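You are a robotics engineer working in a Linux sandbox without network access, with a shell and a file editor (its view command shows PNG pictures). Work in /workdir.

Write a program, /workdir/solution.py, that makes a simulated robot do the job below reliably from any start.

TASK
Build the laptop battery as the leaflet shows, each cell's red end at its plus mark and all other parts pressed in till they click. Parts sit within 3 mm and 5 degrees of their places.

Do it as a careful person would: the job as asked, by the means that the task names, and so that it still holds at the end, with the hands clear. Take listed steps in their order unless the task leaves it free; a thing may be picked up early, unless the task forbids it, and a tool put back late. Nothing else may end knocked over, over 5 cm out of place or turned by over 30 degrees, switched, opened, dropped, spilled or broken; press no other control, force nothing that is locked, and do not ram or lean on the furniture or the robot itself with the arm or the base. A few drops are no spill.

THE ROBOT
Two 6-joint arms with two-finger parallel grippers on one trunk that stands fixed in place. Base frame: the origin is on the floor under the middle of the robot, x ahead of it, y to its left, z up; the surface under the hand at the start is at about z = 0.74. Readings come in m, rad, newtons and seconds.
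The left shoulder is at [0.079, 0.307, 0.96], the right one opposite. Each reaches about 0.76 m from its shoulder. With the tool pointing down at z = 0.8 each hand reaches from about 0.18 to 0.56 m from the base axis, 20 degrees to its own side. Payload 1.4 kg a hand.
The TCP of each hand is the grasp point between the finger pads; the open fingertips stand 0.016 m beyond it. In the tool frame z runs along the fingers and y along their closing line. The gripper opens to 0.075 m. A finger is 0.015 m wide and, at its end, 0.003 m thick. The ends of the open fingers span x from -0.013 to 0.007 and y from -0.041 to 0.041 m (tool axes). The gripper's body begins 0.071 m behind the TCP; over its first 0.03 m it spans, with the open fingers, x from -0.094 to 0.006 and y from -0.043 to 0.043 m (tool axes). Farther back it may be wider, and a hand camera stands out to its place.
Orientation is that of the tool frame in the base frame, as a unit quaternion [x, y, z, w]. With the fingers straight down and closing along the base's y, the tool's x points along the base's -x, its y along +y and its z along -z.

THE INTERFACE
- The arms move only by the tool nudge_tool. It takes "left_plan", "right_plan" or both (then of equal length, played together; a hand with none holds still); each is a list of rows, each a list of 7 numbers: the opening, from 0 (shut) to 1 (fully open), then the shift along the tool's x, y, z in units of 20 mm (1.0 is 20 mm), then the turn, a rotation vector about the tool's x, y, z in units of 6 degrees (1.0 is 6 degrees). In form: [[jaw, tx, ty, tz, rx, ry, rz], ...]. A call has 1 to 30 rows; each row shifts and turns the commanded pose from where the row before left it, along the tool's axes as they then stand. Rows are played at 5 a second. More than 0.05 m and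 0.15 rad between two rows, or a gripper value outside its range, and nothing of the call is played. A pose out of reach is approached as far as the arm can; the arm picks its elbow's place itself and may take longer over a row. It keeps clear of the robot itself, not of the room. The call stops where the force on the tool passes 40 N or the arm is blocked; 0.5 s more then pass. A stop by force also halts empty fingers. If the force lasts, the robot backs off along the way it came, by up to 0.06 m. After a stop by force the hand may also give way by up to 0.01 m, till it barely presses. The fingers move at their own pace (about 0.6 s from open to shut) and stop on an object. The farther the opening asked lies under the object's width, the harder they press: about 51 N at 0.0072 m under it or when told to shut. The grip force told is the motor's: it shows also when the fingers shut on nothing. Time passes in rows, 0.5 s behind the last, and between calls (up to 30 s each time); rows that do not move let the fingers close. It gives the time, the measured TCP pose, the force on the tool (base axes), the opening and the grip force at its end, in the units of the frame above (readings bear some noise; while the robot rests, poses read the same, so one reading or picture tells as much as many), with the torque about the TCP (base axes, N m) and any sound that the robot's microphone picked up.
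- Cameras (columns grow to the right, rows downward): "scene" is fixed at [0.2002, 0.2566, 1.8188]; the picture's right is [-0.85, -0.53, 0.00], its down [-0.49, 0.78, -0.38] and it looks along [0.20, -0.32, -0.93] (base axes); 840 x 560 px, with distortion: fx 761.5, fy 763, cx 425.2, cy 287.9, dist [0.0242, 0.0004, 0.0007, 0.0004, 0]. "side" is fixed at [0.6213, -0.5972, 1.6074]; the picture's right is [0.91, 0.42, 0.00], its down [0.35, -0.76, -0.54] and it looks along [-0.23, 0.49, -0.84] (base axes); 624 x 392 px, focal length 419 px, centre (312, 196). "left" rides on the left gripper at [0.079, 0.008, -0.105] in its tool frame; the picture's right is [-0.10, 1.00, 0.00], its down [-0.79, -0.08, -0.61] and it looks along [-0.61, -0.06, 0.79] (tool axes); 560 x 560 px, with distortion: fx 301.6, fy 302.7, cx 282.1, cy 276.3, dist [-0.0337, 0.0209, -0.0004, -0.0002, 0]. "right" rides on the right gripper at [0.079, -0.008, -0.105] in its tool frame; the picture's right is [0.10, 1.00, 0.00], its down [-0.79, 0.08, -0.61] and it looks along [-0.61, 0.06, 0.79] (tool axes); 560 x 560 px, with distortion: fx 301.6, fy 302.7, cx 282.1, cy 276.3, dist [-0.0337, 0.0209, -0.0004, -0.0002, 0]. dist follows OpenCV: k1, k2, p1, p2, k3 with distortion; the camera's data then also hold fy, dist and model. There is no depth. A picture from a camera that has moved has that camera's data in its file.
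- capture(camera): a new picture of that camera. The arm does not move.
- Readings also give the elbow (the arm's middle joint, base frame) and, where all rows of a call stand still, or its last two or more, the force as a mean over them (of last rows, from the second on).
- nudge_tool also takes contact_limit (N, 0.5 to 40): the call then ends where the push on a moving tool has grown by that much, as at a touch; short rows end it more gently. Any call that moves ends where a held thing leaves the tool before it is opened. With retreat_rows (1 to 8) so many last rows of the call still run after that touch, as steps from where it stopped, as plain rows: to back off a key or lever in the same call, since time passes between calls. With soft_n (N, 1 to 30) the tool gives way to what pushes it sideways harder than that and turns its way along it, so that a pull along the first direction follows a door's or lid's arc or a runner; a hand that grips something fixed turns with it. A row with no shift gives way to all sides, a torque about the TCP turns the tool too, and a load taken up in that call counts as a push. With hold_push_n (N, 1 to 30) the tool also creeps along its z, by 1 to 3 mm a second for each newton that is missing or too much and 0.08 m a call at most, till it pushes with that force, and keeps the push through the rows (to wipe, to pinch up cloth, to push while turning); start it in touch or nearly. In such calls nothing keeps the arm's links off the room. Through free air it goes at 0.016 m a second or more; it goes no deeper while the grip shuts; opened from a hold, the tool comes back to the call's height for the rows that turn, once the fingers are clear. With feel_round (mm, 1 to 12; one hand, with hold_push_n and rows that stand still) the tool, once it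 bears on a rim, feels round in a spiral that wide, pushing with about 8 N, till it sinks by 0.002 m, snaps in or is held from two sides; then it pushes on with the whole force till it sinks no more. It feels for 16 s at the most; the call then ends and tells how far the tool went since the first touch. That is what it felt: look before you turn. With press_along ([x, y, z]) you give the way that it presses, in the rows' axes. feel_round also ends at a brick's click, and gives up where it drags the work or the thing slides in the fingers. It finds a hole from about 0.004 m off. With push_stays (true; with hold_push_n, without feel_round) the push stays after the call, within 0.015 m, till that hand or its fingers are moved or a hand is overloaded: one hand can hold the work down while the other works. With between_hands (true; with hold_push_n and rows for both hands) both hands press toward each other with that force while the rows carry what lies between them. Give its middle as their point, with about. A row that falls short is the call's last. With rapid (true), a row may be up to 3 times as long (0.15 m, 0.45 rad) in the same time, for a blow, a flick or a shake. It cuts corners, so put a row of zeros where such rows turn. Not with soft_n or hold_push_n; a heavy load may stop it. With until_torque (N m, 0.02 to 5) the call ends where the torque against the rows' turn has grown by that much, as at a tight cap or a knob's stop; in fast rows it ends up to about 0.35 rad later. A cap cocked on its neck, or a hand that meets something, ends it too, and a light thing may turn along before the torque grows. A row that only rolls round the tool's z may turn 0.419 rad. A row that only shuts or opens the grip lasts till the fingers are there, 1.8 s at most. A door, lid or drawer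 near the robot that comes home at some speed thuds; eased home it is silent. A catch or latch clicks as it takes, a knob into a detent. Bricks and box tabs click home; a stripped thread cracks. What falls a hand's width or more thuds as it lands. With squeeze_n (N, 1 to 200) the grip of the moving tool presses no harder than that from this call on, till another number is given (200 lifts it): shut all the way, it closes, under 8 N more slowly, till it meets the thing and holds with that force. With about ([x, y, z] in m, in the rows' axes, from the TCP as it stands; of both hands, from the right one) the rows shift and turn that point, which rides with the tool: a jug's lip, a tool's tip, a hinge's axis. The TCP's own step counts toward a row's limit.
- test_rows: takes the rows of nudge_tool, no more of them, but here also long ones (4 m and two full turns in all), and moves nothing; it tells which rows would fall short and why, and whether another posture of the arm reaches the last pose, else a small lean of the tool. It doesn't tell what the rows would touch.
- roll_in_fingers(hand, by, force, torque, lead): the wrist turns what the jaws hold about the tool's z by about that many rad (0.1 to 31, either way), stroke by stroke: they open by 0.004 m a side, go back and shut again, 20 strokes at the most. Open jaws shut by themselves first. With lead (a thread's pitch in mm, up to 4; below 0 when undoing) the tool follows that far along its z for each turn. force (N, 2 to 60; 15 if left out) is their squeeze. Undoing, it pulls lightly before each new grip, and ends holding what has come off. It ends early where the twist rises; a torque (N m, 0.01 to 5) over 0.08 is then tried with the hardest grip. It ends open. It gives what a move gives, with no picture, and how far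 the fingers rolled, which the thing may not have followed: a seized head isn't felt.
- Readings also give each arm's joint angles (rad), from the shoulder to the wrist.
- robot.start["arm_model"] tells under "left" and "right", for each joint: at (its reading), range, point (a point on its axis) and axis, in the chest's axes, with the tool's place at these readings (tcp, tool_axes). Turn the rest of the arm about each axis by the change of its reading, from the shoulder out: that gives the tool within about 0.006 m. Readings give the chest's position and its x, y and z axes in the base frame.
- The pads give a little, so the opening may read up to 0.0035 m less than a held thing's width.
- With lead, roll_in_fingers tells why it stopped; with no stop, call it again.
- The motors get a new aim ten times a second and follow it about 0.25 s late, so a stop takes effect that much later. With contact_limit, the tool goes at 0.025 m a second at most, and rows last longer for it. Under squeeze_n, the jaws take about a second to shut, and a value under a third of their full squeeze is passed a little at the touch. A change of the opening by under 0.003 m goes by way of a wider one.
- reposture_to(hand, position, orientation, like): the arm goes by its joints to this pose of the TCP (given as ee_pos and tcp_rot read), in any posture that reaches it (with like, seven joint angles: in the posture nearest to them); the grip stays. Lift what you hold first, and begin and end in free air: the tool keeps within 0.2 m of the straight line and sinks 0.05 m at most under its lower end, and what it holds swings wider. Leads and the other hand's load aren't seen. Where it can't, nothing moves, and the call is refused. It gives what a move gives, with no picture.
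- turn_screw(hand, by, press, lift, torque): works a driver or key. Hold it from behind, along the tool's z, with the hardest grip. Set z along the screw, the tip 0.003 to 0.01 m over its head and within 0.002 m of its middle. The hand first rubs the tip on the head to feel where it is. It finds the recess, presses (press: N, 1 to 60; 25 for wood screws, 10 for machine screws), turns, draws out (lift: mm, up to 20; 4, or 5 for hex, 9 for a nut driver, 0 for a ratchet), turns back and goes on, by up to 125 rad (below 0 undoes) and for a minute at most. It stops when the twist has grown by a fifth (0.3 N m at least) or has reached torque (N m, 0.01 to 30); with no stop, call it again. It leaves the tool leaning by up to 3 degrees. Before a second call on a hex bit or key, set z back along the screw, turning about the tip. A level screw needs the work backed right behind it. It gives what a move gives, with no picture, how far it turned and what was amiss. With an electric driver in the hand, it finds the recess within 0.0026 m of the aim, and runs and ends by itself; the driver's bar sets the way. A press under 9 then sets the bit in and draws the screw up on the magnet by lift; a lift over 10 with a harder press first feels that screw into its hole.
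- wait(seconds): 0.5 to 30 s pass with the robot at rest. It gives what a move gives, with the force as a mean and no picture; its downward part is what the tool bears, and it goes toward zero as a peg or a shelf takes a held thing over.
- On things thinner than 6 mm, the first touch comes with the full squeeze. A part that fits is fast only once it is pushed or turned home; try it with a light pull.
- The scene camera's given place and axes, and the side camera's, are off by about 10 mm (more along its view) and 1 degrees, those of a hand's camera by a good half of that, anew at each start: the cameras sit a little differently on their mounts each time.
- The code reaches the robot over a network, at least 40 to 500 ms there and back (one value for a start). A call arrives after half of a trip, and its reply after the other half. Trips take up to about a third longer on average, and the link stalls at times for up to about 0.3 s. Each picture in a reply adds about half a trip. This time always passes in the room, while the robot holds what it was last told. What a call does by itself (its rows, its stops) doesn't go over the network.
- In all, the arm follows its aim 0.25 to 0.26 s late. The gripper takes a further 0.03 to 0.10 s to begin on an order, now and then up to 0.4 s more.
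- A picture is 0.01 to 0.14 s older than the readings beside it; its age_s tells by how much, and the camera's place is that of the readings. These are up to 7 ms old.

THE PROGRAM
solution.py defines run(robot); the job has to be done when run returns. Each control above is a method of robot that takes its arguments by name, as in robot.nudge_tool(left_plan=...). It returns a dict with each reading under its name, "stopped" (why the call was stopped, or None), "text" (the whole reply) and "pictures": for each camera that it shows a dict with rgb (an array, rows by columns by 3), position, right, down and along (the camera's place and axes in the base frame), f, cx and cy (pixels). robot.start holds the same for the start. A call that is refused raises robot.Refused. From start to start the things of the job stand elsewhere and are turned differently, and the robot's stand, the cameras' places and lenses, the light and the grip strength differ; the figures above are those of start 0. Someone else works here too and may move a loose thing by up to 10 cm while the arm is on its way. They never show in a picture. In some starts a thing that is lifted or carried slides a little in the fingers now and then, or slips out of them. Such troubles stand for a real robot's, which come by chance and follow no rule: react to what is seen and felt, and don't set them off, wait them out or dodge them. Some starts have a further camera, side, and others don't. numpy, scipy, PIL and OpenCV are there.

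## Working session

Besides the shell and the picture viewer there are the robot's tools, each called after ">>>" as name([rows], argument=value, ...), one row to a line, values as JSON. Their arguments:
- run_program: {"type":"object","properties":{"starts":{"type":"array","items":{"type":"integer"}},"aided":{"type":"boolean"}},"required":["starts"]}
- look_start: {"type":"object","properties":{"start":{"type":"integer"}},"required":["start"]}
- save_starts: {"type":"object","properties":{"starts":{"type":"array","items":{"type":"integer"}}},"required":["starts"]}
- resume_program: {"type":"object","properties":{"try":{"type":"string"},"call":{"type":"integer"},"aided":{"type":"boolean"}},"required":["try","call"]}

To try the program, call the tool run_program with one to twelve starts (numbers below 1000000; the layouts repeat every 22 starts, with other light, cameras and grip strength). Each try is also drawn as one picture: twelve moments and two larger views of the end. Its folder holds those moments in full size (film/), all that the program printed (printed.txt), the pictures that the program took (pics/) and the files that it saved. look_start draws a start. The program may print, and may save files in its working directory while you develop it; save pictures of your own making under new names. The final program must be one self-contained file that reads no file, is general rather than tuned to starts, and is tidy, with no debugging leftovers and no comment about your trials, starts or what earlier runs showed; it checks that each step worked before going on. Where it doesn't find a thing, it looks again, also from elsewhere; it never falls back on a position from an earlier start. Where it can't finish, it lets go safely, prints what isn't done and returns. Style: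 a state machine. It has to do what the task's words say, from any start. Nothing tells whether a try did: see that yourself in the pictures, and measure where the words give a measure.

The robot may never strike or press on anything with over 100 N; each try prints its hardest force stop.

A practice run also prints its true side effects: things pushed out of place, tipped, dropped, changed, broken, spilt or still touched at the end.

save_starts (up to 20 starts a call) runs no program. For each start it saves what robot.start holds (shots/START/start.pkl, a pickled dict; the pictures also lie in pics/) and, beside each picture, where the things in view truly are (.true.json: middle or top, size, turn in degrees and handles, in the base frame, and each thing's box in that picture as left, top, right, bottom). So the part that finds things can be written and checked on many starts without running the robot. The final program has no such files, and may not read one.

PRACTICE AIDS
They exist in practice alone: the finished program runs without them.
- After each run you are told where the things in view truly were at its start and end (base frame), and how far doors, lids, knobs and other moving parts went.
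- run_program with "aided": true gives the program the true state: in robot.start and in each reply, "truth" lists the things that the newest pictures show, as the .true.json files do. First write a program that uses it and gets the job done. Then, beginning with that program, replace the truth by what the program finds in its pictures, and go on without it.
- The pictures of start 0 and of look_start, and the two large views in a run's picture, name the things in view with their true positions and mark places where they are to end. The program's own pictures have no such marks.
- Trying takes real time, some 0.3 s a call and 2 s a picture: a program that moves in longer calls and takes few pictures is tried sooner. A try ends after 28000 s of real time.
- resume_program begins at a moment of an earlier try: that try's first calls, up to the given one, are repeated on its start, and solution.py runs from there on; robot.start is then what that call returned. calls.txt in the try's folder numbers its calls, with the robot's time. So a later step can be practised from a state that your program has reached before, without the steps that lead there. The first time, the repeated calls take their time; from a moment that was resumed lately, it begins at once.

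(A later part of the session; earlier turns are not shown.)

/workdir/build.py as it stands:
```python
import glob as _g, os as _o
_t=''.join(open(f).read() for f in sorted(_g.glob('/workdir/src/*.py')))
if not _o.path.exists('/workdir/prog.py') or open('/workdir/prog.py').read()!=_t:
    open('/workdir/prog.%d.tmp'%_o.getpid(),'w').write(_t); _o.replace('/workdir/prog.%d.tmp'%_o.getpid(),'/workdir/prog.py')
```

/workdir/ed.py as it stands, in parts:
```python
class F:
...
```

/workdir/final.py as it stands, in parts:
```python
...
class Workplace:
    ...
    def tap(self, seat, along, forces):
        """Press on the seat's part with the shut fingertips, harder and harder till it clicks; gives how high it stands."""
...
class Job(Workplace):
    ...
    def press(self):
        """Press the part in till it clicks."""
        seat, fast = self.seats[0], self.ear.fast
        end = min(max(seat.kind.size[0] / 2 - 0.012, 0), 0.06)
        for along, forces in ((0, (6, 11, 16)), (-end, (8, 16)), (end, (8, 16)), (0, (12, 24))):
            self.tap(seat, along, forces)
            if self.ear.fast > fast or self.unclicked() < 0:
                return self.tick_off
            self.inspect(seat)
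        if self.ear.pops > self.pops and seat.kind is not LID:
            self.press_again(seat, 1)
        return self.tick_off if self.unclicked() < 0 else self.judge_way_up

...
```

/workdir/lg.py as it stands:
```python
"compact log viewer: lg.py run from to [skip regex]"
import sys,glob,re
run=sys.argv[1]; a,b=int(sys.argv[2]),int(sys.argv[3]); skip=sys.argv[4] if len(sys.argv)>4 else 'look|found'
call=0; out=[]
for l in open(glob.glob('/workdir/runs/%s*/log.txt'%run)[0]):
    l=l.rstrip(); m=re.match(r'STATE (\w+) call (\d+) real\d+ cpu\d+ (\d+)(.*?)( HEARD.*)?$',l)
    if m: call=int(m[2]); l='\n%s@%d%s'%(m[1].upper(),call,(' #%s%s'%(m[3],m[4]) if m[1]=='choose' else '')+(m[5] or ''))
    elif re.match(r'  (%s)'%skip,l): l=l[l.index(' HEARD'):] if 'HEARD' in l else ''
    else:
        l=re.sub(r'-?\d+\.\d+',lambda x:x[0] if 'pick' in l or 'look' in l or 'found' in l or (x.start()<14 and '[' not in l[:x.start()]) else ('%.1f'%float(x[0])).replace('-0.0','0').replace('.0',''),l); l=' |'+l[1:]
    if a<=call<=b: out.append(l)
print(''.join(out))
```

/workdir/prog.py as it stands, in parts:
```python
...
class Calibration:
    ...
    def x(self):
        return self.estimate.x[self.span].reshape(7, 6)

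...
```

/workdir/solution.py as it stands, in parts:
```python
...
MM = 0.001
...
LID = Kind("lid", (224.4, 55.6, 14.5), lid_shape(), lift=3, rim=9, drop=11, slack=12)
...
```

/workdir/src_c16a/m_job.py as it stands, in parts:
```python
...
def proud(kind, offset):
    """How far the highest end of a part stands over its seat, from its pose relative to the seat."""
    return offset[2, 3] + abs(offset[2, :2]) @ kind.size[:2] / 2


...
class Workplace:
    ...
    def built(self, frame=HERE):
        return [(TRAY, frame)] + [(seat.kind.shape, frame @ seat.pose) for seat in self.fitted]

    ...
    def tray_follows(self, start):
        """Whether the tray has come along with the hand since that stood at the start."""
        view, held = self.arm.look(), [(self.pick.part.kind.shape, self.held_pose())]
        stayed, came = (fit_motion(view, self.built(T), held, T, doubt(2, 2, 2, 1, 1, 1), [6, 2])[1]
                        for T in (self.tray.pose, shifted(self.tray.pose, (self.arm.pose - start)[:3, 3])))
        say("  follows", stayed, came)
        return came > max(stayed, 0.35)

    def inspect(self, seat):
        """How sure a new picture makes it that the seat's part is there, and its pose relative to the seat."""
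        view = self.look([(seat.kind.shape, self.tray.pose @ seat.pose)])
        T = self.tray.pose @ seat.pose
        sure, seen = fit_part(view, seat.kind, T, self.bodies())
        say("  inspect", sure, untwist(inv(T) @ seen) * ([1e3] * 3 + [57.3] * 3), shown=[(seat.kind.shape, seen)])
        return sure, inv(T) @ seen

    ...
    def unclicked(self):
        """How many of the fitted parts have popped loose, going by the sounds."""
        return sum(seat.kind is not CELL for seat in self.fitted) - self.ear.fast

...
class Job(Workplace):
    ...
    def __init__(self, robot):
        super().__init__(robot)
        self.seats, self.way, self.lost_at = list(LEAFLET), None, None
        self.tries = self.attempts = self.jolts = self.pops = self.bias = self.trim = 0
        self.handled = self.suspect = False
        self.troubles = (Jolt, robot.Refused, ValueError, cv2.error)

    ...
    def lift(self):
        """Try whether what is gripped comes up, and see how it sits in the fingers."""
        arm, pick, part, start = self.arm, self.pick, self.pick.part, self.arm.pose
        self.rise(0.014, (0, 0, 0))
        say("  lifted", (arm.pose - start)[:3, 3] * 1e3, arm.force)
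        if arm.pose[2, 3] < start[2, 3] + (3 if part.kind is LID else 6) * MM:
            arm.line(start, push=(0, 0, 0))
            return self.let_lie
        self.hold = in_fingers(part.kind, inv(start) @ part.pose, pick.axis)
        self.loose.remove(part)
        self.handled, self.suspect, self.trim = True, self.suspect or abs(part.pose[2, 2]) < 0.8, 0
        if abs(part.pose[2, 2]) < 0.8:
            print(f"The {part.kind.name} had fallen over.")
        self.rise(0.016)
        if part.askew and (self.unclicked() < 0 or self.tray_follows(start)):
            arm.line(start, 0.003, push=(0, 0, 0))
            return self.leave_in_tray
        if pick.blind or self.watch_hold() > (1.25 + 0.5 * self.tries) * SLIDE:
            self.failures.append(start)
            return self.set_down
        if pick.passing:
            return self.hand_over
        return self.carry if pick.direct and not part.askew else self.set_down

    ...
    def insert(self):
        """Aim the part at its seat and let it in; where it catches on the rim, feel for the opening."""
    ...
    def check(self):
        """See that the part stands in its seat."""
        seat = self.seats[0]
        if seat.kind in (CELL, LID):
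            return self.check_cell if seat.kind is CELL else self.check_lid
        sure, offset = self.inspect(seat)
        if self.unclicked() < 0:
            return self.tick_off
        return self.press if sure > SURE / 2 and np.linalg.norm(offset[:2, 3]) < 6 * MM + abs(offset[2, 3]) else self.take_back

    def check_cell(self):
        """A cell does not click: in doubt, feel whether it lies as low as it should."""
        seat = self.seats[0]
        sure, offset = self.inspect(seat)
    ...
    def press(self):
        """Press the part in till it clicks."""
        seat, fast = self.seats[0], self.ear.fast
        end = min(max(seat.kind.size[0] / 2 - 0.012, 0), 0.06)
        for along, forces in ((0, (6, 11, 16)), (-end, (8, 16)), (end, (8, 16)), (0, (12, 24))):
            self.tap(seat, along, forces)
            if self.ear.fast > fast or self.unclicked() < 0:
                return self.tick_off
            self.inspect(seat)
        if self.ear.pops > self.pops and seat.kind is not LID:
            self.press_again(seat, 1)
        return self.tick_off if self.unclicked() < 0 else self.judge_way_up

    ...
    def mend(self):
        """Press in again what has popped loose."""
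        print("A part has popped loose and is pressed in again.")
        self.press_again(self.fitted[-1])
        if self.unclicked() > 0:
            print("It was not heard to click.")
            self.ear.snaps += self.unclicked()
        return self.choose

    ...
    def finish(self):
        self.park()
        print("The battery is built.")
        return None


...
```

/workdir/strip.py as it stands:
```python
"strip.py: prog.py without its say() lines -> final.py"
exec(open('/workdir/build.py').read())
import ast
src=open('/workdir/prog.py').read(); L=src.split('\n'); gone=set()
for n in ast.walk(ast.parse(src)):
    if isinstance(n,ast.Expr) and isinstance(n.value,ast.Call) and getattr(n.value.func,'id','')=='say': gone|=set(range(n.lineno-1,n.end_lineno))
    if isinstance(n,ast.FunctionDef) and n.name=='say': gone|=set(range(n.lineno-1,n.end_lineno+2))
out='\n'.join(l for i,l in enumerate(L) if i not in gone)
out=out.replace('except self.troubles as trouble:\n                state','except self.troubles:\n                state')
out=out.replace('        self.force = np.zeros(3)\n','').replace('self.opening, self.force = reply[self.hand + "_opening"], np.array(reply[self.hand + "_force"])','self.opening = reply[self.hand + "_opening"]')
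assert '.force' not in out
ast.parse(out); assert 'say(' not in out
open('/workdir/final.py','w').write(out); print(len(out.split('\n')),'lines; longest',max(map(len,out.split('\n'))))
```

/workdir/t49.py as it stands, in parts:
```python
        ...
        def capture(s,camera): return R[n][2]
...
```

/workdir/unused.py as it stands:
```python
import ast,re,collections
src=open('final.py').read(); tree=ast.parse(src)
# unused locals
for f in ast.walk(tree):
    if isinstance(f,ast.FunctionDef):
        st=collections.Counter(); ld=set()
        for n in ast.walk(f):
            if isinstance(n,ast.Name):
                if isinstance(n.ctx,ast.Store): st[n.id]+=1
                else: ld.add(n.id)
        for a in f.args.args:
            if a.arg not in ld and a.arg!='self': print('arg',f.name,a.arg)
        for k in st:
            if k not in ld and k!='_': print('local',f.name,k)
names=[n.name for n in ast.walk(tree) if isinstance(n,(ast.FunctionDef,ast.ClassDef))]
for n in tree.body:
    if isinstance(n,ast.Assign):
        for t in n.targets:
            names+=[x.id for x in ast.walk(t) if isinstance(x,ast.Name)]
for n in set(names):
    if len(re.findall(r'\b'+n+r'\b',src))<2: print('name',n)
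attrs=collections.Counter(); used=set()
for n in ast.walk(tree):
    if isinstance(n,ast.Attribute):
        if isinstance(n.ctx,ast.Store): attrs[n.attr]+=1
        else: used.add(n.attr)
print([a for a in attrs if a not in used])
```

View /workdir/v/seq.png

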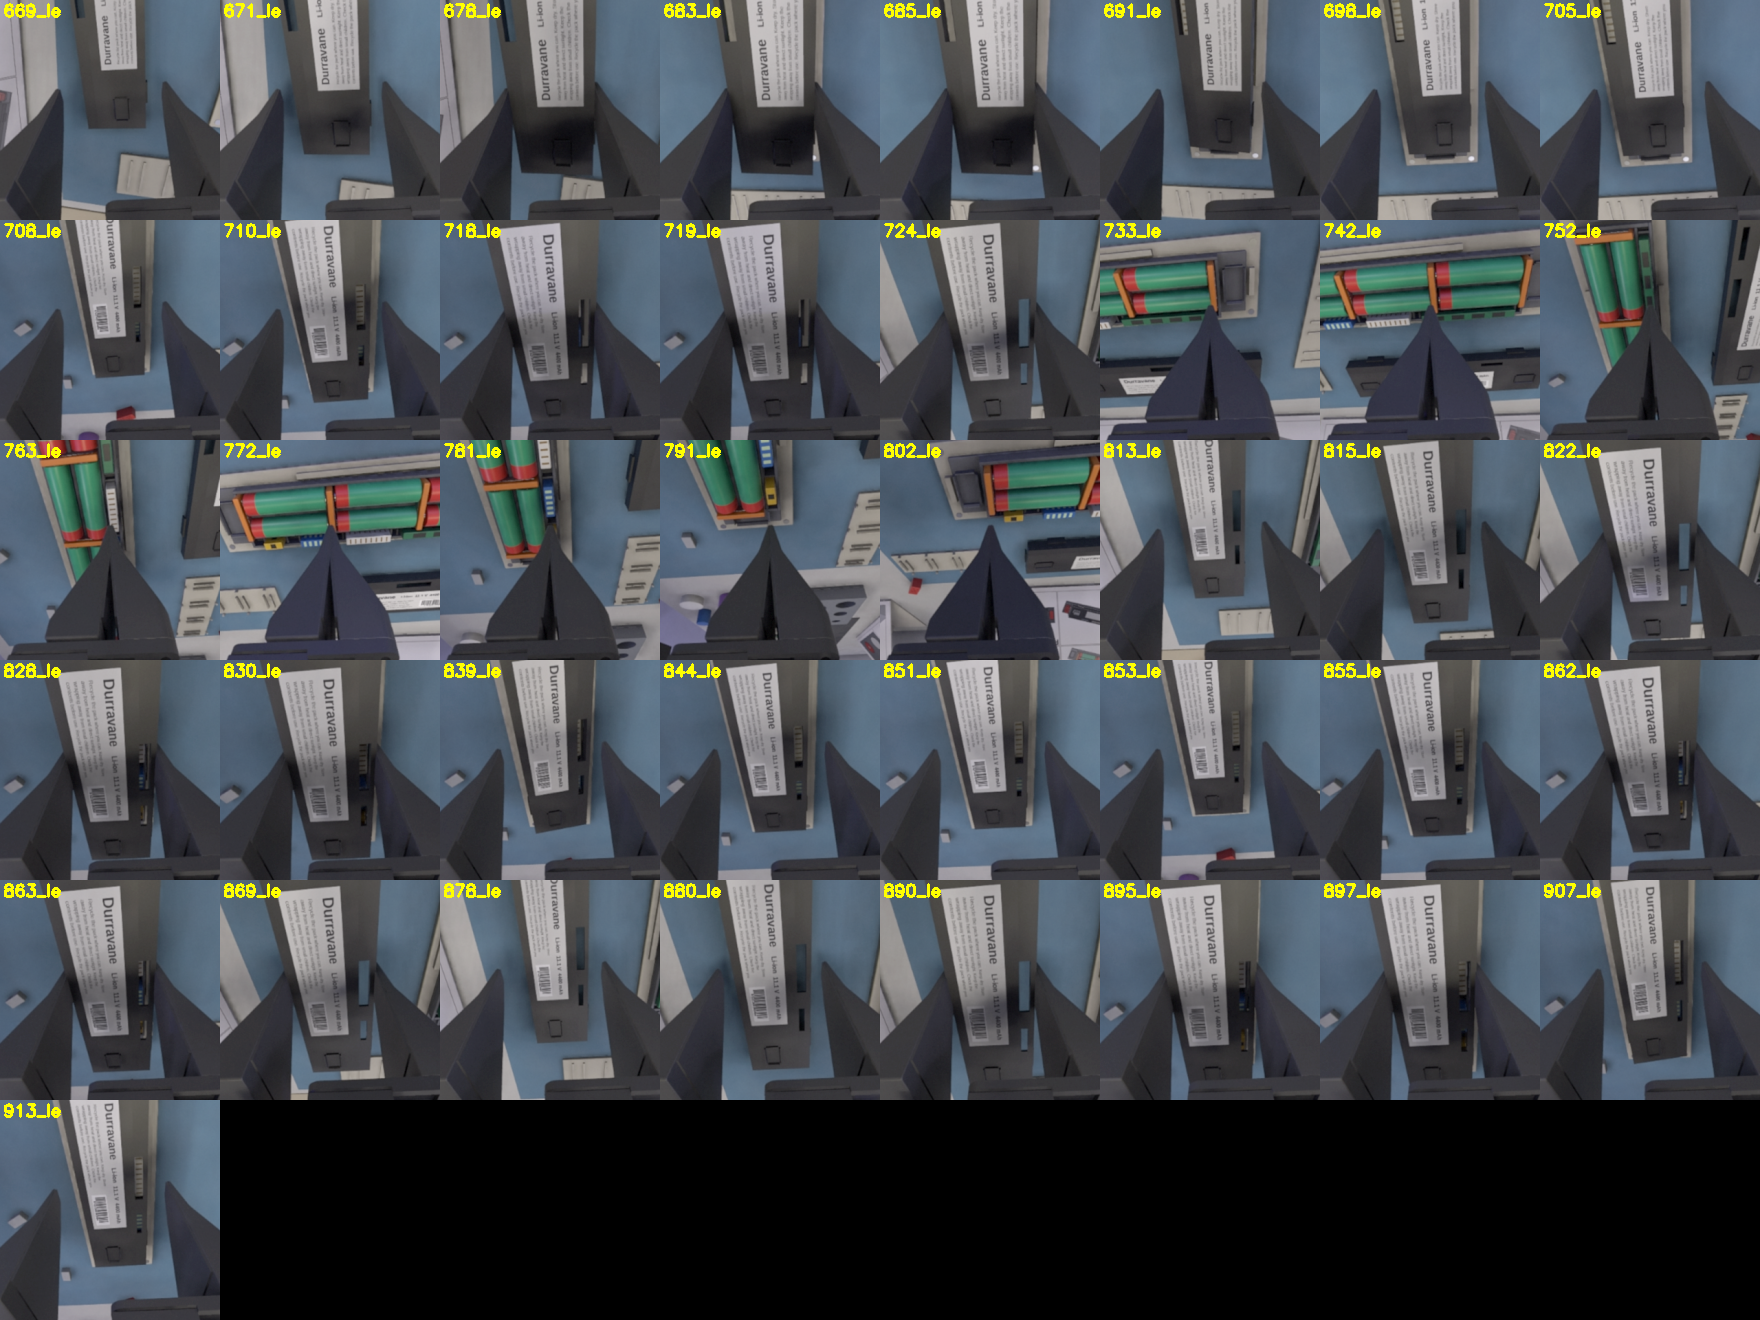

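```bash
cd /workdir; cat > x3.py <<'E'
import numpy as np
from scipy.spatial.transform import Rotation as Ro
def run(robot):
    r=robot.start
    print('start heard',r.get('heard'),[k for k in r])
    print([(t['name'],t['centre'],t.get('yaw'),t.get('tilt')) for t in r.get('truth',[]) if 'lid' in t['name'] or 'tray' in t['name']])
    r=robot.nudge_tool(left_plan=[[0]+[0]*6]*3)
    R=Ro.from_quat(r['left_tcp_rot']).as_matrix(); d=R.T@[0,0,-1.]
    def go(mm,n):
        r=robot.nudge_tool(left_plan=[[0]+list(d*mm/n/20)+[0,0,0]]*n+[[0]+[0]*6]*2)
        print(mm,r['left_ee_pos'],r['left_force'],r.get('heard'),r['stopped']); return r
    go(20,5); tot=20
    for k in range(14):
        r=go(4,1); tot+=4
        if abs(r['left_force'][2])>20: break
    go(-8,2); go(-8,2); go(8+8-tot,6)
    r=robot.capture(camera='left')
    print([(t['name'],t['centre'],t.get('yaw'),t.get('tilt')) for t in r.get('truth',[])])
E
cp x3.py solution.py
```

```text
(no output)
```

>>> resume_program(try="060_start144", call=853, aided=true)

```text
start 144: the program ran to its end; ended at 1524 s after 20 calls; force stops 0; side effects: none; picture: runs/061_start144/film.png
truly, at the start (base frame, m): green cell middle [0.262, 0.203, 0.749], turned 28.0 degrees; green cell middle [0.342, 0.275, 0.753], turned -90.0 degrees; green cell middle [0.384, 0.275, 0.753], turned -90.0 degrees; green cell middle [0.426, 0.275, 0.753], turned -90.0 degrees; green cell middle [0.468, 0.275, 0.753], turned -90.0 degrees; green cell middle [0.6, 0.338, 0.749], turned -36.0 degrees; orange contact plate middle [0.509, -0.23, 0.749], turned 31.0 degrees; orange contact plate middle [0.484, 0.187, 0.749], turned 163.0 degrees; orange contact plate middle [0.264, 0.061, 0.749], turned -25.0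 degrees; orange contact plate middle [0.509, -0.131, 0.753], turned 98.0 degrees; green protection board middle [0.473, 0.013, 0.748], turned 96.0 degrees; white connector block middle [0.258, -0.025, 0.749], turned 75.0 degrees; blue charge gauge middle [0.342, -0.193, 0.748], turned -55.0 degrees; yellow heat sensor middle [0.324, 0.079, 0.748], turned 32.0 degrees; black battery lid middle [0.554, 0.094, 0.749], turned -81.0 degrees; red locking tab middle [0.412, -0.198, 0.748], turned 116.0 degrees
truly, at the end (base frame, m): green cell middle [0.417, -0.023, 0.758], turned -90.0 degrees; green cell middle [0.395, -0.022, 0.758], turned -90.0 degrees; green cell middle [0.417, 0.05, 0.758], turned -90.0 degrees; green cell middle [0.394, 0.05, 0.758], turned -90.0 degrees; green cell middle [0.417, 0.122, 0.758], turned -90.0 degrees; green cell middle [0.395, 0.121, 0.758], turned -90.0 degrees; orange contact plate middle [0.405, 0.085, 0.758], turned -90.0 degrees; orange contact plate middle [0.405, 0.014, 0.758], turned -90.0 degrees; green protection board middle [0.432, 0.113, 0.757], turned 90.0 degrees; white connector block middle [0.432, 0.043, 0.758], turned 90.0 degrees; blue charge gauge middle [0.432, -0.003, 0.758], turned 90.0 degrees; yellow heat sensor middle [0.432, -0.041, 0.758], turned 91.0 degrees; black battery lid middle [0.411, 0.05, 0.765], turned -90.0 degrees; red locking tab middle [0.412, -0.198, 0.748], turned 116.0 degrees; grey rubber foot middle [0.303, -0.01, 0.744], turned -151.0 degrees; red locking tab middle [0.59, -0.195, 0.748], turned -123.0 degrees
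start heard None ['stopped', 'text', 'clock', 'left_ee_pos', 'left_tcp_rot', 'left_force', 'left_moment', 'left_opening', 'left_gripper_force', 'left_joint angles', 'left_elbow', 'right_ee_pos', 'right_tcp_rot', 'right_force', 'right_moment', 'right_opening', 'right_gripper_force', 'right_joint angles', 'right_elbow', 'chest position', 'chest axes', 'taken', 'truth', 'pictures', 'arm_model']
[('black battery lid', [0.41, 0.049, 0.765], -90.0, 0)]
20 [0.4173, 0.0515, 0.8081] [-0.9, -0.2, 0.5] None None
4 [0.4178, 0.0513, 0.8047] [-0.8, 0.6, 0.1] None None
4 [0.4179, 0.0511, 0.8013] [0.0, 0.6, 2.1] None None
4 [0.4183, 0.051, 0.7977] [1.0, -0.3, 1.3] None None
4 [0.4186, 0.0506, 0.7929] [0.6, 0.2, 0.3] None None
4 [0.4182, 0.0508, 0.789] [-0.7, 0.0, 0.7] None None
4 [0.4178, 0.051, 0.7865] [-0.9, 0.8, 3.6] None None
4 [0.4177, 0.0509, 0.7863] [0.2, -0.6, 3.6] None None
4 [0.4179, 0.0511, 0.7861] [0.0, 0.3, 5.4] None None
4 [0.4182, 0.0511, 0.7858] [-0.8, -0.3, 6.5] None None
4 [0.4185, 0.0513, 0.7856] [-1.8, -0.4, 9.0] None None
4 [0.4185, 0.0512, 0.7854] [-1.6, -0.7, 11.1] None None
4 [0.4187, 0.0512, 0.7854] [-1.7, 0.4, 11.6] None None
4 [0.4188, 0.0512, 0.7852] [-1.6, 0.8, 13.0] None None
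4 [0.4188, 0.0512, 0.785] [-3.8, 0.5, 13.8] None None
-8 [0.4189, 0.0513, 0.7853] [-3.0, -0.4, 13.0] None None
-8 [0.4189, 0.0513, 0.7857] [-1.9, -0.1, 10.5] None None
-60 [0.4128, 0.0559, 0.8127] [0.8, 0.3, -0.8] snap None
[('green cell', [0.417, -0.023, 0.758], -90.0, 7), ('green cell', [0.395, -0.022, 0.758], -90.0, 10), ('green cell', [0.417, 0.05, 0.758], -90.0, 1), ('green cell', [0.394, 0.05, 0.758], -90.0, 11), ('green cell', [0.417, 0.122, 0.758], -90.0, 18), ('green cell', [0.395, 0.121, 0.758], -90.0, 146), ('orange contact plate', [0.405, -0.058, 0.758], -90.0, 0), ('orange contact plate', [0.405, 0.085, 0.758], -90.0, 0), ('orange contact plate', [0.405, 0.014, 0.758], -90.0, 0), ('orange contact plate', [0.406, 0.157, 0.758], -90.0, 0), ('green protection board', [0.432, 0.113, 0.757], 90.0, 0), ('white connector block', [0.432, 0.043, 0.758], 90.0, 0), ('blue charge gauge', [0.432, -0.003, 0.758], 90.0, 0), ('yellow heat sensor', [0.432, -0.041, 0.758], 91.0, 0), ('black battery lid', [0.411, 0.05, 0.765], -90.0, 0), ('red locking tab', [0.412, -0.198, 0.748], 116.0, 0)]
```

```bash
cd /workdir; cp final_060.py solution.py
```

```text
(no output)
```

```bash
cd /workdir; python - <<'E'
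import glob,re
for f in sorted(glob.glob('runs/0[3-5]*/log.txt')):
    L=open(f).read().split('\n')
    for i,l in enumerate(L):
        if l.startswith('STATE press') and ' lid' in l:
            j=i+1
            while j<len(L) and not L[j].startswith('STATE'): j+=1
            n=sum(x.startswith('  tapped') for x in L[i:j])
            if n!=1 or (j<len(L) and 'tick_off' not in L[j]):
                print(f,i); print('\n'.join(x[:130] for x in L[i-6:j+1] if not x.startswith('  look')))
E
grep -h follows runs/05*/log.txt | head -40 | tr '\n' ';'; sed -n '/^def fit_motion/,/^def /p' src/c_track.py; grep -n "^JIG\|^LID\|^TRAY" -A6 src/e_parts.py src/a_base.py src/c_track.py | head -60
```

```text
  follows 0.773 0.162;  follows 0 0;  follows 0 0;  follows 0 0;  follows 0 0;  follows 0 0;  follows 0.696 0.304;  follows 0 0;  follows 0 0;  follows 0 0;  follows 0 0.2;  follows 0 0.35;  follows 0 0.275;  follows 0 0.35;  follows 0.68 0.128;  follows 0 0;  follows 0.775 0.264;  follows 0 0;  follows 0.75 0.227;  follows 0.715 0.328;  follows 0.706 0.145;  follows 0.781 0.186;  follows 0 0;  follows 0.832 0.259;  follows 0 0;  follows 0.968 0.115;def fit_motion(view, moving, others, frame, spread, reaches, gain=1.0):
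    """The rigid motion of the moving bodies that lays their edges on the picture's.

    spread is its prior covariance (shift, turn) in the axes of frame. Gives the motion, the share of
    edge points that match, and the information matrix of the picture alone."""
    x, prior = np.zeros(6), np.linalg.inv(spread)
    share, information, back = 0.0, np.zeros((6, 6)), inv(frame)
    for turn, reach in enumerate(reaches):
        M = frame @ twist(x) @ back
        found = edge_matches(view, [(s, M @ T) for s, T in moving], others, reach, turn > 0 and reach < 4)
        if found is None:
            return M, 0.0, np.zeros((6, 6))
        points, normal, shift, merit = found
        local, uv = apply(inv(M @ frame), points), view.project(points)
        J = np.stack([((view.project(apply(frame @ twist(x + 1e-5 * e), local)) - uv) * normal).sum(1) / 1e-5
                      for e in np.eye(6)], 1)
        expected = np.zeros(len(J))
        if reach >= 4:
            grid = np.mgrid[-reach:reach + 0.1, -reach:reach + 0.1].reshape(2, -1)
            table = np.arange(-1.5 * reach, 1.5 * reach + 0.6, 0.5)
            votes = (merit[..., None] * np.exp(-0.5 * ((shift[..., None] - table) / (0.8 + reach / 8)) ** 2)).max(1)
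            index = np.round((normal @ grid - table[0]) * 2).astype(int)
            score = np.take_along_axis(votes, index, 1).sum(0) * (1 - 0.08 * (grid ** 2).sum(0) / reach ** 2)
            expected = normal @ grid[:, score.argmax()]
        for width in np.geomspace(max(reach / 3, 0.9), 0.6, 8):
            weight = merit * np.exp(-0.5 * ((shift - expected[:, None]) / width) ** 2)
            weight /= weight.sum(1, keepdims=True) + 0.15
            total = weight.sum(1)
            scale = gain / max(width, 0.8) ** 2
            information = scale * (J * total[:, None]).T @ J
            step = np.linalg.solve(information + prior, scale * J.T @ (weight * shift).sum(1) - prior @ x)
            expected = J @ step
        x += step
        share = ((merit > 0.25) & (abs(shift - expected[:, None]) < 1.0)).any(1).sum() / max(len(merit), 40)
    return frame @ twist(x) @ back, share, information
src/e_parts.py:87:TRAY, JIG = Shape(tray_solids(), spacing=2.0), Shape(jig_solids(), spacing=2.0)
src/e_parts.py:88:TRAY_IN_JIG = Shape(tray_solids() + jig_solids(), spacing=2.0)
src/e_parts.py-89-PLATE = Kind("contact plate", (40, 5, 18), ("orange", ("steel", 1, 0, 33.5, 0, 9)))
src/e_parts.py-90-BOARD = Kind("protection board", (80, 7, 16), ("board", ("chip", 4, 17.25, 10.8, 4.8, 5.6)))
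src/e_parts.py-91-CONNECTOR = Kind("connector block", (38, 7, 18), ("white", ("gold", 8, 4.4, 1.3, 4.5, 6)), pale=True)
src/e_parts.py-92-GAUGE = Kind("charge gauge", (26, 7, 17), ("blue", ("lamp", 5, 4.6, 2.2, 4.9, 6)))
src/e_parts.py-93-SENSOR = Kind("heat sensor", (16, 7, 17), ("yellow", ("chip", 1, 0, 4.8, 4.8, 5.6)))
src/e_parts.py-94-CELL = Kind("cell", (65, 18, 18), cell_shape(), lift=3, rim=18, drop=21.5)
src/e_parts.py:95:LID = Kind("lid", (224.4, 55.6, 14.5), lid_shape(), lift=3, rim=9, drop=11, slack=12)
src/e_parts.py-96-TAB = Kind("locking tab", (14, 30, 16), ("red",), rim=4.5, drop=0)
src/e_parts.py-97-PAD = Kind("grey pad", (20, 11.2, 8), ("grey",), lift=4, rim=3.5, drop=0, pale=True)
src/e_parts.py-98-
src/e_parts.py-99-LEAFLET = ([Seat(PLATE, 0, y, 0) for y in (-106.5, -35.5, 35.5, 106.5)]
src/e_parts.py-100-           + [Seat(kind, 26.5, y, 90) for kind, y in ((BOARD, 63.7), (CONNECTOR, -5.95), (GAUGE, -51.6), (SENSOR, -89.4))]
src/e_parts.py-101-           + [Seat(CELL, x, y, -90) for y in (-71, 0, 71) for x in (11, -11)]
```

```bash
cd /workdir; python - <<'E'
import glob,re,numpy as np
P=[]
for f in sorted(glob.glob('runs/05*/log.txt')):
    L=open(f).read().split('\n'); cur=''
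    for i,l in enumerate(L):
        if l.startswith('STATE'): cur=l
        if 'follows' in l: print(f[5:17],cur.split()[-1] if 'HEARD' not in cur else cur[-30:],l)
        if l.startswith('STATE press') and ' lid' in l:
            x=[y for y in L[i-3:i] if 'inspect' in y][-1]
            v=[float(a) for a in x.split('[')[1].split(']')[0].split()]
            P.append(v[2]+abs(np.radians(v[3]))*27.8+abs(np.radians(v[4]))*112)
print(np.round(np.sort(P),1))
E
```

```text
052_start100 block   follows 0.773 0.162
053_start88/ lid   follows 0 0
053_start90/ lid   follows 0 0
053_start92/ lid   follows 0 0
053_start92/ lid   follows 0 0
053_start93/ lid   follows 0 0
056_start111 cell   follows 0.696 0.304
056_start111 lid   follows 0 0
056_start111 lid   follows 0 0
056_start111 lid   follows 0 0
056_start111 lid   follows 0 0.2
056_start111 lid   follows 0 0.35
056_start111 lid   follows 0 0.275
056_start111 lid   follows 0 0.35
056_start111 lid   follows 0.68 0.128
056_start111 lid   follows 0 0
056_start112 pad   follows 0.775 0.264
056_start124 lid   follows 0 0
056_start130 plate   follows 0.75 0.227
056_start130 plate   follows 0.715 0.328
056_start130 plate   follows 0.706 0.145
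059_start132 cell   follows 0.781 0.186
059_start134 lid   follows 0 0
059_start139 plate   follows 0.832 0.259
059_start141 lid   follows 0 0
059_start142 tab   follows 0.968 0.115
[0.8 0.8 0.9 1.  1.  1.1 1.1 1.1 1.2 1.2 1.2 1.2 1.2 1.3 1.3 1.3 1.3 1.3
 1.3 1.4 1.4 1.4 1.4 1.4 1.5 1.5 1.6 1.6 1.6 1.7 1.7 1.7 1.7 1.7 1.8 1.8
 1.8 1.9 2.1 2.2 2.4 2.4 2.5 2.8]
```

```bash
cd /workdir; cat ed.py; python - <<'E'
import sys; sys.path.insert(0,'.')
p='src/m_job.py'; s=open(p).read()
def rep(a,b):
    global s
    assert s.count(a)==1,(a,s.count(a)); s=s.replace(a,b)
rep('''        """Press the part in till it clicks."""
''','''        """Press the part in till it clicks. A lid that lies flush stays on even so, since it would take the tray with it."""
''')
rep('''                return self.tick_off
            self.inspect(seat)
        if self.ear.pops > self.pops and seat.kind is not LID:
''','''                return self.tick_off
            offset = self.inspect(seat)[1]
        if seat.kind is LID:
            return self.tick_off if proud(LID, offset) < 4 * MM else self.take_back
        if self.ear.pops > self.pops:
''')
rep('''(self.unclicked() < 0 or self.tray_follows(start)):''','''(self.unclicked() < 0 or part.kind is not LID and self.tray_follows(start)):''')
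rep('''        """Press in again what has popped loose."""
        print("A part has popped loose and is pressed in again.")
''','''        """Press in again what has popped loose, or has not been heard to click."""
        print("A part sounds loose and is pressed in again.")
''')
rep('''            print("It was not heard to click.")
            self.ear.snaps += self.unclicked()
''','''            print("It was not heard to click.")
            self.ear.snaps, self.unheard = self.ear.snaps + self.unclicked(), True
''')
rep('''        self.handled = self.suspect = False
        self.troubles''','''        self.handled = self.suspect = self.unheard = False
        self.troubles''')
rep('''        print("The battery is built.")
''','''        print("All parts are in place, but not all were heard to click." if self.unheard else "The battery is built.")
''')
open(p,'w').write(s)
E
python build.py; cat sol_wrap.py; echo "dict(truth=1,views=0,time=1200,first=14,deaf=1)" > opts.txt; cp sol_wrap.py solution.py
```

```text
class F:
    def __init__(s,name): s.p='/workdir/src/%s.py'%name; s.s=open(s.p).read()
    def rep(s,a,b):
        assert s.s.count(a)==1,(a,s.s.count(a)); s.s=s.s.replace(a,b); open(s.p,'w').write(s.s); return s
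    def between(s,a,b,new):
        assert s.s.count(a)==1,(a,s.s.count(a)); i=s.s.index(a); j=s.s.index(b,i) if b else len(s.s); s.s=s.s[:i]+new+s.s[j:]; open(s.p,'w').write(s.s); return s
exec(open('/workdir/wrap.py').read())
```

>>> run_program(starts=[143,144,146], aided=true)

```text
start 143: the program ran to its end; ended at 612 s after 393 calls; force stops 0; side effects: none; picture: runs/062_start143/film.png
truly, at the start (base frame, m): green cell middle [0.365, 0.028, 0.749], turned -40.0 degrees; green cell middle [0.436, 0.084, 0.749], turned 122.0 degrees; green cell middle [0.454, 0.194, 0.754], turned -151.0 degrees; green cell middle [0.526, 0.175, 0.753], turned -90.0 degrees; green cell middle [0.568, 0.195, 0.753], turned -90.0 degrees; green cell middle [0.631, 0.209, 0.753], turned 59.0 degrees; orange contact plate middle [0.568, -0.12, 0.749], turned 18.0 degrees; orange contact plate middle [0.415, -0.196, 0.749], turned -17.0 degrees; orange contact plate middle [0.461, -0.267, 0.749], turned -88.0 degrees; orange contact plate middle [0.725, -0.183, 0.749], turned 133.0 degrees; green protection board middle [0.339, 0.231, 0.748], turned -158.0 degrees; white connector block middle [0.421, -0.339, 0.749], turned 168.0 degrees; blue charge gauge middle [0.567, -0.245, 0.748], turned 84.0 degrees; yellow heat sensor middle [0.415, -0.12, 0.748], turned 16.0 degrees; black battery lid middle [0.648, -0.005, 0.749], turned -100.0 degrees; red locking tab middle [0.356, -0.137, 0.748], turned -121.0 degrees
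truly, at the end (base frame, m): green cell middle [0.365, 0.028, 0.749], turned -40.0 degrees; green cell middle [0.436, 0.084, 0.749], turned 122.0 degrees; green cell middle [0.454, 0.194, 0.754], turned -151.0 degrees; green cell middle [0.526, 0.175, 0.753], turned -90.0 degrees; green cell middle [0.568, 0.195, 0.753], turned -90.0 degrees; green cell middle [0.631, 0.209, 0.753], turned 59.0 degrees; orange contact plate middle [0.568, -0.12, 0.749], turned 17.0 degrees; orange contact plate middle [0.415, -0.196, 0.749], turned -17.0 degrees; orange contact plate middle [0.461, -0.267, 0.749], turned -88.0 degrees; orange contact plate middle [0.725, -0.183, 0.749], turned 133.0 degrees; green protection board middle [0.339, 0.231, 0.748], turned -158.0 degrees; white connector block middle [0.421, -0.339, 0.749], turned 168.0 degrees; blue charge gauge middle [0.567, -0.245, 0.748], turned 84.0 degrees; yellow heat sensor middle [0.415, -0.12, 0.748], turned 16.0 degrees; black battery lid middle [0.51, -0.05, 0.765], turned -90.0 degrees; red locking tab middle [0.51, -0.176, 0.757], turned 90.0 degrees
A part sounds loose and is pressed in again.
It was not heard to click.
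All parts are in place, but not all were heard to click.
fitted 5 calls 393 real 505

start 144: the program ran to its end; ended at 641 s after 355 calls; force stops 0; side effects: none; picture: runs/062_start144/film.png
truly, at the start (base frame, m): green cell middle [0.262, 0.203, 0.749], turned 28.0 degrees; green cell middle [0.342, 0.275, 0.753], turned -90.0 degrees; green cell middle [0.384, 0.275, 0.753], turned -90.0 degrees; green cell middle [0.426, 0.275, 0.753], turned -90.0 degrees; green cell middle [0.468, 0.275, 0.753], turned -90.0 degrees; green cell middle [0.6, 0.338, 0.749], turned -36.0 degrees; orange contact plate middle [0.509, -0.23, 0.749], turned 31.0 degrees; orange contact plate middle [0.484, 0.187, 0.749], turned 163.0 degrees; orange contact plate middle [0.264, 0.061, 0.749], turned -25.0 degrees; orange contact plate middle [0.509, -0.131, 0.753], turned 98.0 degrees; green protection board middle [0.473, 0.013, 0.748], turned 96.0 degrees; white connector block middle [0.258, -0.025, 0.749], turned 75.0 degrees; blue charge gauge middle [0.342, -0.193, 0.748], turned -55.0 degrees; yellow heat sensor middle [0.324, 0.079, 0.748], turned 32.0 degrees; black battery lid middle [0.554, 0.094, 0.749], turned -81.0 degrees; red locking tab middle [0.412, -0.198, 0.748], turned 116.0 degrees
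truly, at the end (base frame, m): green cell middle [0.262, 0.203, 0.749], turned 28.0 degrees; green cell middle [0.342, 0.275, 0.753], turned -90.0 degrees; green cell middle [0.384, 0.275, 0.753], turned -90.0 degrees; green cell middle [0.426, 0.275, 0.753], turned -90.0 degrees; green cell middle [0.468, 0.275, 0.753], turned -90.0 degrees; green cell middle [0.6, 0.338, 0.749], turned -36.0 degrees; orange contact plate middle [0.509, -0.23, 0.749], turned 31.0 degrees; orange contact plate middle [0.484, 0.187, 0.749], turned 163.0 degrees; orange contact plate middle [0.264, 0.061, 0.749], turned -25.0 degrees; orange contact plate middle [0.509, -0.131, 0.753], turned 98.0 degrees; green protection board middle [0.473, 0.013, 0.748], turned 96.0 degrees; white connector block middle [0.258, -0.025, 0.749], turned 75.0 degrees; blue charge gauge middle [0.342, -0.193, 0.748], turned -55.0 degrees; yellow heat sensor middle [0.324, 0.079, 0.748], turned 32.0 degrees; black battery lid middle [0.41, 0.05, 0.765], turned -91.0 degrees; red locking tab middle [0.409, -0.076, 0.757], turned -90.0 degrees
A part sounds loose and is pressed in again.
It was not heard to click.
All parts are in place, but not all were heard to click.
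fitted 5 calls 355 real 492

start 146: the program ran to its end; ended at 514 s after 312 calls; force stops 0; side effects: none; picture: runs/062_start146/film.png
truly, at the start (base frame, m): green cell middle [0.23, 0.293, 0.749], turned 117.0 degrees; green cell middle [0.322, 0.133, 0.749], turned 145.0 degrees; green cell middle [0.365, 0.295, 0.754], turned 144.0 degrees; green cell middle [0.426, 0.275, 0.753], turned -90.0 degrees; green cell middle [0.492, 0.229, 0.752], turned -69.0 degrees; green cell middle [0.541, 0.345, 0.749], turned 63.0 degrees; orange contact plate middle [0.548, -0.224, 0.749], turned 138.0 degrees; orange contact plate middle [0.452, -0.232, 0.749], turned 92.0 degrees; orange contact plate middle [0.483, -0.102, 0.749], turned 76.0 degrees; orange contact plate middle [0.583, -0.003, 0.749], turned -146.0 degrees; green protection board middle [0.385, -0.143, 0.748], turned -165.0 degrees; white connector block middle [0.367, -0.23, 0.749], turned -8.0 degrees; blue charge gauge middle [0.219, 0.161, 0.748], turned 8.0 degrees; yellow heat sensor middle [0.27, 0.209, 0.748], turned -151.0 degrees; black battery lid middle [0.504, 0.055, 0.749], turned -100.0 degrees; red locking tab middle [0.332, 0.011, 0.748], turned 75.0 degrees
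truly, at the end (base frame, m): green cell middle [0.23, 0.293, 0.749], turned 117.0 degrees; green cell middle [0.322, 0.133, 0.749], turned 145.0 degrees; green cell middle [0.365, 0.295, 0.754], turned 144.0 degrees; green cell middle [0.426, 0.275, 0.753], turned -90.0 degrees; green cell middle [0.492, 0.229, 0.752], turned -69.0 degrees; green cell middle [0.541, 0.345, 0.749], turned 63.0 degrees; orange contact plate middle [0.548, -0.224, 0.749], turned 138.0 degrees; orange contact plate middle [0.452, -0.232, 0.749], turned 92.0 degrees; orange contact plate middle [0.483, -0.102, 0.749], turned 76.0 degrees; orange contact plate middle [0.583, -0.003, 0.749], turned -146.0 degrees; green protection board middle [0.385, -0.143, 0.748], turned -165.0 degrees; white connector block middle [0.367, -0.23, 0.749], turned -8.0 degrees; blue charge gauge middle [0.219, 0.161, 0.748], turned 8.0 degrees; yellow heat sensor middle [0.27, 0.209, 0.748], turned -151.0 degrees; black battery lid middle [0.41, 0.051, 0.765], turned -90.0 degrees; red locking tab middle [0.41, -0.075, 0.757], turned 90.0 degrees
A part sounds loose and is pressed in again.
It was not heard to click.
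All parts are in place, but not all were heard to click.
fitted 5 calls 312 real 407
```

```bash
cd /workdir; cp final_060.py solution.py; python ev.py 062; python lg.py 062_start144 100 400 "look|found|locate|share|hold|settled|pick" | cut -c1-330
```

```text
062_start143 | 0:plate@0 cost57 p | 1:tab@168 MEND@168 a a a | 2:tab@219 stg34 SET_D@235 | 4:pad@316 stg46 SEARC@320 stg56 h5.2/0.9 SET_D@339 r2
062_start144 | 1:tab@163 MEND@163 a a a | 2:tab@213 stg43 h2.3/0.8 SET_D@226 | 4:pad@301 h-0.2/0.1 POP POP POP
062_start146 | 1:tab@157 MEND@157 a a a | 2:tab@209 h2.0/0.7

INSERT@102
RELEASE@112 | opened
CHECK@115
CHECK_LID@115 | inspect 0.131 [0.3 2.7 0.5 -1.6 0 0.1] | pinched 0.0561 | inspect 0.149 [-0.3 -1.1 0.9 1.1 0 -0.6]
PRESS@122 | tap 6 [0.1 -0.6 1.1] | tap 11 [0.1 0.1 0.5] | tap 16 [0 0.4 0] | tapped HEARD snap | inspect 0.651 [-0.3 2.8 1.2 0.3 -0.2 0.7] | tap 8 [0.6 0.5 1.1] | tap 16 [0.4 1.2 0.3] | tapped | inspect 0.197 [2.2 1.2 3.4 -0.8 -0.4 -0.3] | tap 8 [0.4 0.2 0] | tap 16 [0.2 0.7 -0.7] | tapped | inspect 0.083 [2.3 0.9 1.7 1.9 -0.1 -
TICK_OFF@163
CHOOSE@163 #1 locking tab
MEND@163 | again lid 0 | tap 7 [0.6 0.2 0.6] | tapped | again lid 0 | tap 9 [-0.1 0.6 0.1] | tapped | again lid 0 | tap 9 [0.3 0.9 0.3] | tapped
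CHOOSE@181 #1 locking tab
APPROACH@181
GRIP@185 | gripped 0.0288 [-0.3 0.1 -1 0.2 0 0.3]
LIFT@191 | lifted [0.4 0.1 12.1] [-0.1 -0.5 -0.8]
CARRY@194
INSERT@198 | lowered [-0.1 0.2 0.7 0 0 0] F [-0.8 0.1 1.2]
RELEASE@203 | opened
CHECK@206 | inspect 0.709 [-1.5 0.2 3 0.3 -2.4 0.5]
PRESS@207 | tap 6 [-0.4 0.7 0.5] HEARD snap | tapped
TICK_OFF@213
CHOOSE@213 #2 locking tab
APPROACH@213
GRIP@217 | gripped 0.013 [-1 -0.9 -1.3 0.1 0 0.1]
LIFT@223 | lifted [-1.3 -0.1 9.6] [-1 -0.7 -0.8]
SET_DOWN@226 | lowered [-0.2 0 -1.1 0 0.1 0.1] F [-1.1 0.2 3] | opened
CHOOSE@235 #2 locking tab
APPROACH@235
GRIP@239 | gripped 0.029 [0.4 0.1 -0.9 0.1 0.1 0.3]
LIFT@245 | lifted [0.2 -0.3 12.4] [-0.3 1 -0.7]
CARRY@248
INSERT@252 | lowered [0.2 0.9 0.8 0 0.1 0] F [-1 1 2.7]
RELEASE@256 | opened
CHECK@259 | inspect 0.606 [-0.8 0.6 1.2 0.2 -0.8 0.5]
PRESS@260 | tap 6 [-0.1 0.3 -1.1] HEARD snap | tapped
TICK_OFF@266
CHOOSE@266 #3 grey pad
APPROACH@266
GRIP@270 | gripped 0.0099 [-0.4 0.3 0.2 0.1 0.2 -0.1]
LIFT@278 | lifted [-0.2 -0.1 13.8] [-0.7 0.2 -1.4]
CARRY@281
INSERT@284 | lowered [0.2 0 0.1 0 -0.1 0] F [-0.1 0.5 1.6]
RELEASE@291 | opened
CHECK@294 | inspect 0.951 [-0.9 0.1 2.4 -1 -0.7 1.1]
PRESS@295 | tap 6 [-0.5 -0.1 -0.7] HEARD snap | tapped
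TICK_OFF@301
CHOOSE@301 #4 grey pad
APPROACH@301
GRIP@304 | gripped 0.0099 [1.2 -0.2 -1 0.2 0.1 0]
LIFT@311 | lifted [-0.1 -0.3 14.1] [0.8 0.2 -0.5]
CARRY@314
INSERT@317 | lowered [-0.3 -0.1 0.2 -0.1 0.1 0] F [-0.9 0.5 1]
RELEASE@322 | opened
CHECK@325 | inspect 0.944 [1 0.2 2.6 1.2 0.4 11.1]
PRESS@326 | tap 6 [-1.1 0.1 0.3] | tap 11 [-1.3 0 -0.4] HEARD snap | tapped HEARD pop | inspect 0.968 [1.1 0 2 1 0.7 8.5] | tap 8 [-0.9 0.2 0.1] HEARD snap | tapped HEARD pop | inspect 0.936 [1.3 0 2.1 0.4 0.7 7.2] | tap 8 [-0.7 0.2 -0.4] HEARD snap | tapped HEARD pop | inspect 0.97 [1.4 0 1.4 -0.2 1 2.4] | tap 12 [-0.6 -0.2 -1.
TICK_OFF@354
CHOOSE@354 #5
FINISH@354
```

```bash
cd /workdir; python - <<'E'
import glob,re,numpy as np
H=[]
for f in sorted(glob.glob('runs/05*/log.txt')+glob.glob('runs/062*/log.txt')):
    L=open(f).read().split('\n'); cur=''
    for i,l in enumerate(L):
        if l.startswith('STATE'): cur=l
        if l.startswith('  tapped') and cur.startswith('STATE press') and ' lid' in cur:
            H.append(float(L[i-1].split('[')[1].split(']')[0].split()[2]))
print(np.sort(H))
p='src/m_job.py'; s=open(p).read()
def rep(a,b):
    global s
    assert s.count(a)==1,(a,s.count(a)); s=s.replace(a,b)
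rep('''        seat, fast = self.seats[0], self.ear.fast
        end =''','''        seat, fast, heights = self.seats[0], self.ear.fast, []
        end =''')
rep('''            self.tap(seat, along, forces)
            if self.ear.fast > fast or''','''            heights.append(self.tap(seat, along, forces))
            if self.ear.fast > fast or''')
rep('''            offset = self.inspect(seat)[1]
        if seat.kind is LID:
            return self.tick_off if proud(LID, offset) < 4 * MM else self.take_back
''','''            self.inspect(seat)
        if seat.kind is LID:
            return self.tick_off if max(heights) < 3 * MM else self.take_back
''')
rep('''        """Press the part in till it clicks. A lid that lies flush stays on even so, since it would take the tray with it."""
''','''        """Press the part in till it clicks. A lid that is right down stays on even without, lest it take the tray with it."""
''')
open(p,'w').write(s)
E
python build.py; python strip.py; python unused.py; diff final.py final_060.py; grep -n "say(\|open(\|pickle\|truth" final.py | head; python -c "import ast;ast.parse(open('final.py').read())"
```

```text
[-7.000e+00 -4.500e+00 -3.500e+00 -2.900e+00 -2.800e+00 -2.700e+00
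 -2.700e+00 -2.500e+00 -2.400e+00 -2.300e+00 -2.300e+00 -2.300e+00
 -2.300e+00 -2.300e+00 -2.200e+00 -2.100e+00 -2.100e+00 -2.000e+00
 -1.900e+00 -1.900e+00 -1.800e+00 -1.600e+00 -1.400e+00 -1.400e+00
 -1.400e+00 -1.400e+00 -1.300e+00 -1.300e+00 -1.300e+00 -1.200e+00
 -1.200e+00 -1.200e+00 -1.183e+00 -1.100e+00 -1.000e+00 -1.000e+00
 -1.000e+00 -9.050e-01 -9.000e-01 -8.360e-01 -8.000e-01 -8.000e-01
 -8.000e-01 -8.000e-01 -8.000e-01 -7.460e-01 -7.000e-01 -6.030e-01
 -6.000e-01 -4.530e-01 -3.220e-01 -3.000e-01 -2.240e-01 -1.000e-03
 -0.000e+00  3.000e-01]
2562 lines; longest 140
[]
2135c2135
<         self.handled = self.suspect = self.unheard = False
---
>         self.handled = self.suspect = False
2296c2296
<         if part.askew and (self.unclicked() < 0 or part.kind is not LID and self.tray_follows(start)):
---
>         if part.askew and (self.unclicked() < 0 or self.tray_follows(start)):
2472,2473c2472,2473
<         """Press the part in till it clicks. A lid that is right down stays on even without, lest it take the tray with it."""
<         seat, fast, heights = self.seats[0], self.ear.fast, []
---
>         """Press the part in till it clicks."""
>         seat, fast = self.seats[0], self.ear.fast
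2476c2476
<             heights.append(self.tap(seat, along, forces))
---
>             self.tap(seat, along, forces)
2480,2482c2480
<         if seat.kind is LID:
<             return self.tick_off if max(heights) < 3 * MM else self.take_back
<         if self.ear.pops > self.pops:
---
>         if self.ear.pops > self.pops and seat.kind is not LID:
2497,2498c2495,2496
<         """Press in again what has popped loose, or has not been heard to click."""
<         print("A part sounds loose and is pressed in again.")
---
>         """Press in again what has popped loose."""
>         print("A part has popped loose and is pressed in again.")
2502c2500
<             self.ear.snaps, self.unheard = self.ear.snaps + self.unclicked(), True
---
>             self.ear.snaps += self.unclicked()
2555c2553
<         print("All parts are in place, but not all were heard to click." if self.unheard else "The battery is built.")
---
>         print("The battery is built.")
```

```bash
cd /workdir; python - <<'E'
from ed import F
F('m_job').rep('max(heights) < 3 * MM','max(heights) < 2 * MM').rep('stays on even without, lest','stays on in any case, lest')
E
python build.py; python strip.py; python unused.py; cp final.py final_063.py; cp final.py solution.py; cp -r src src_c17a
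```

```text
2562 lines; longest 140
[]
```

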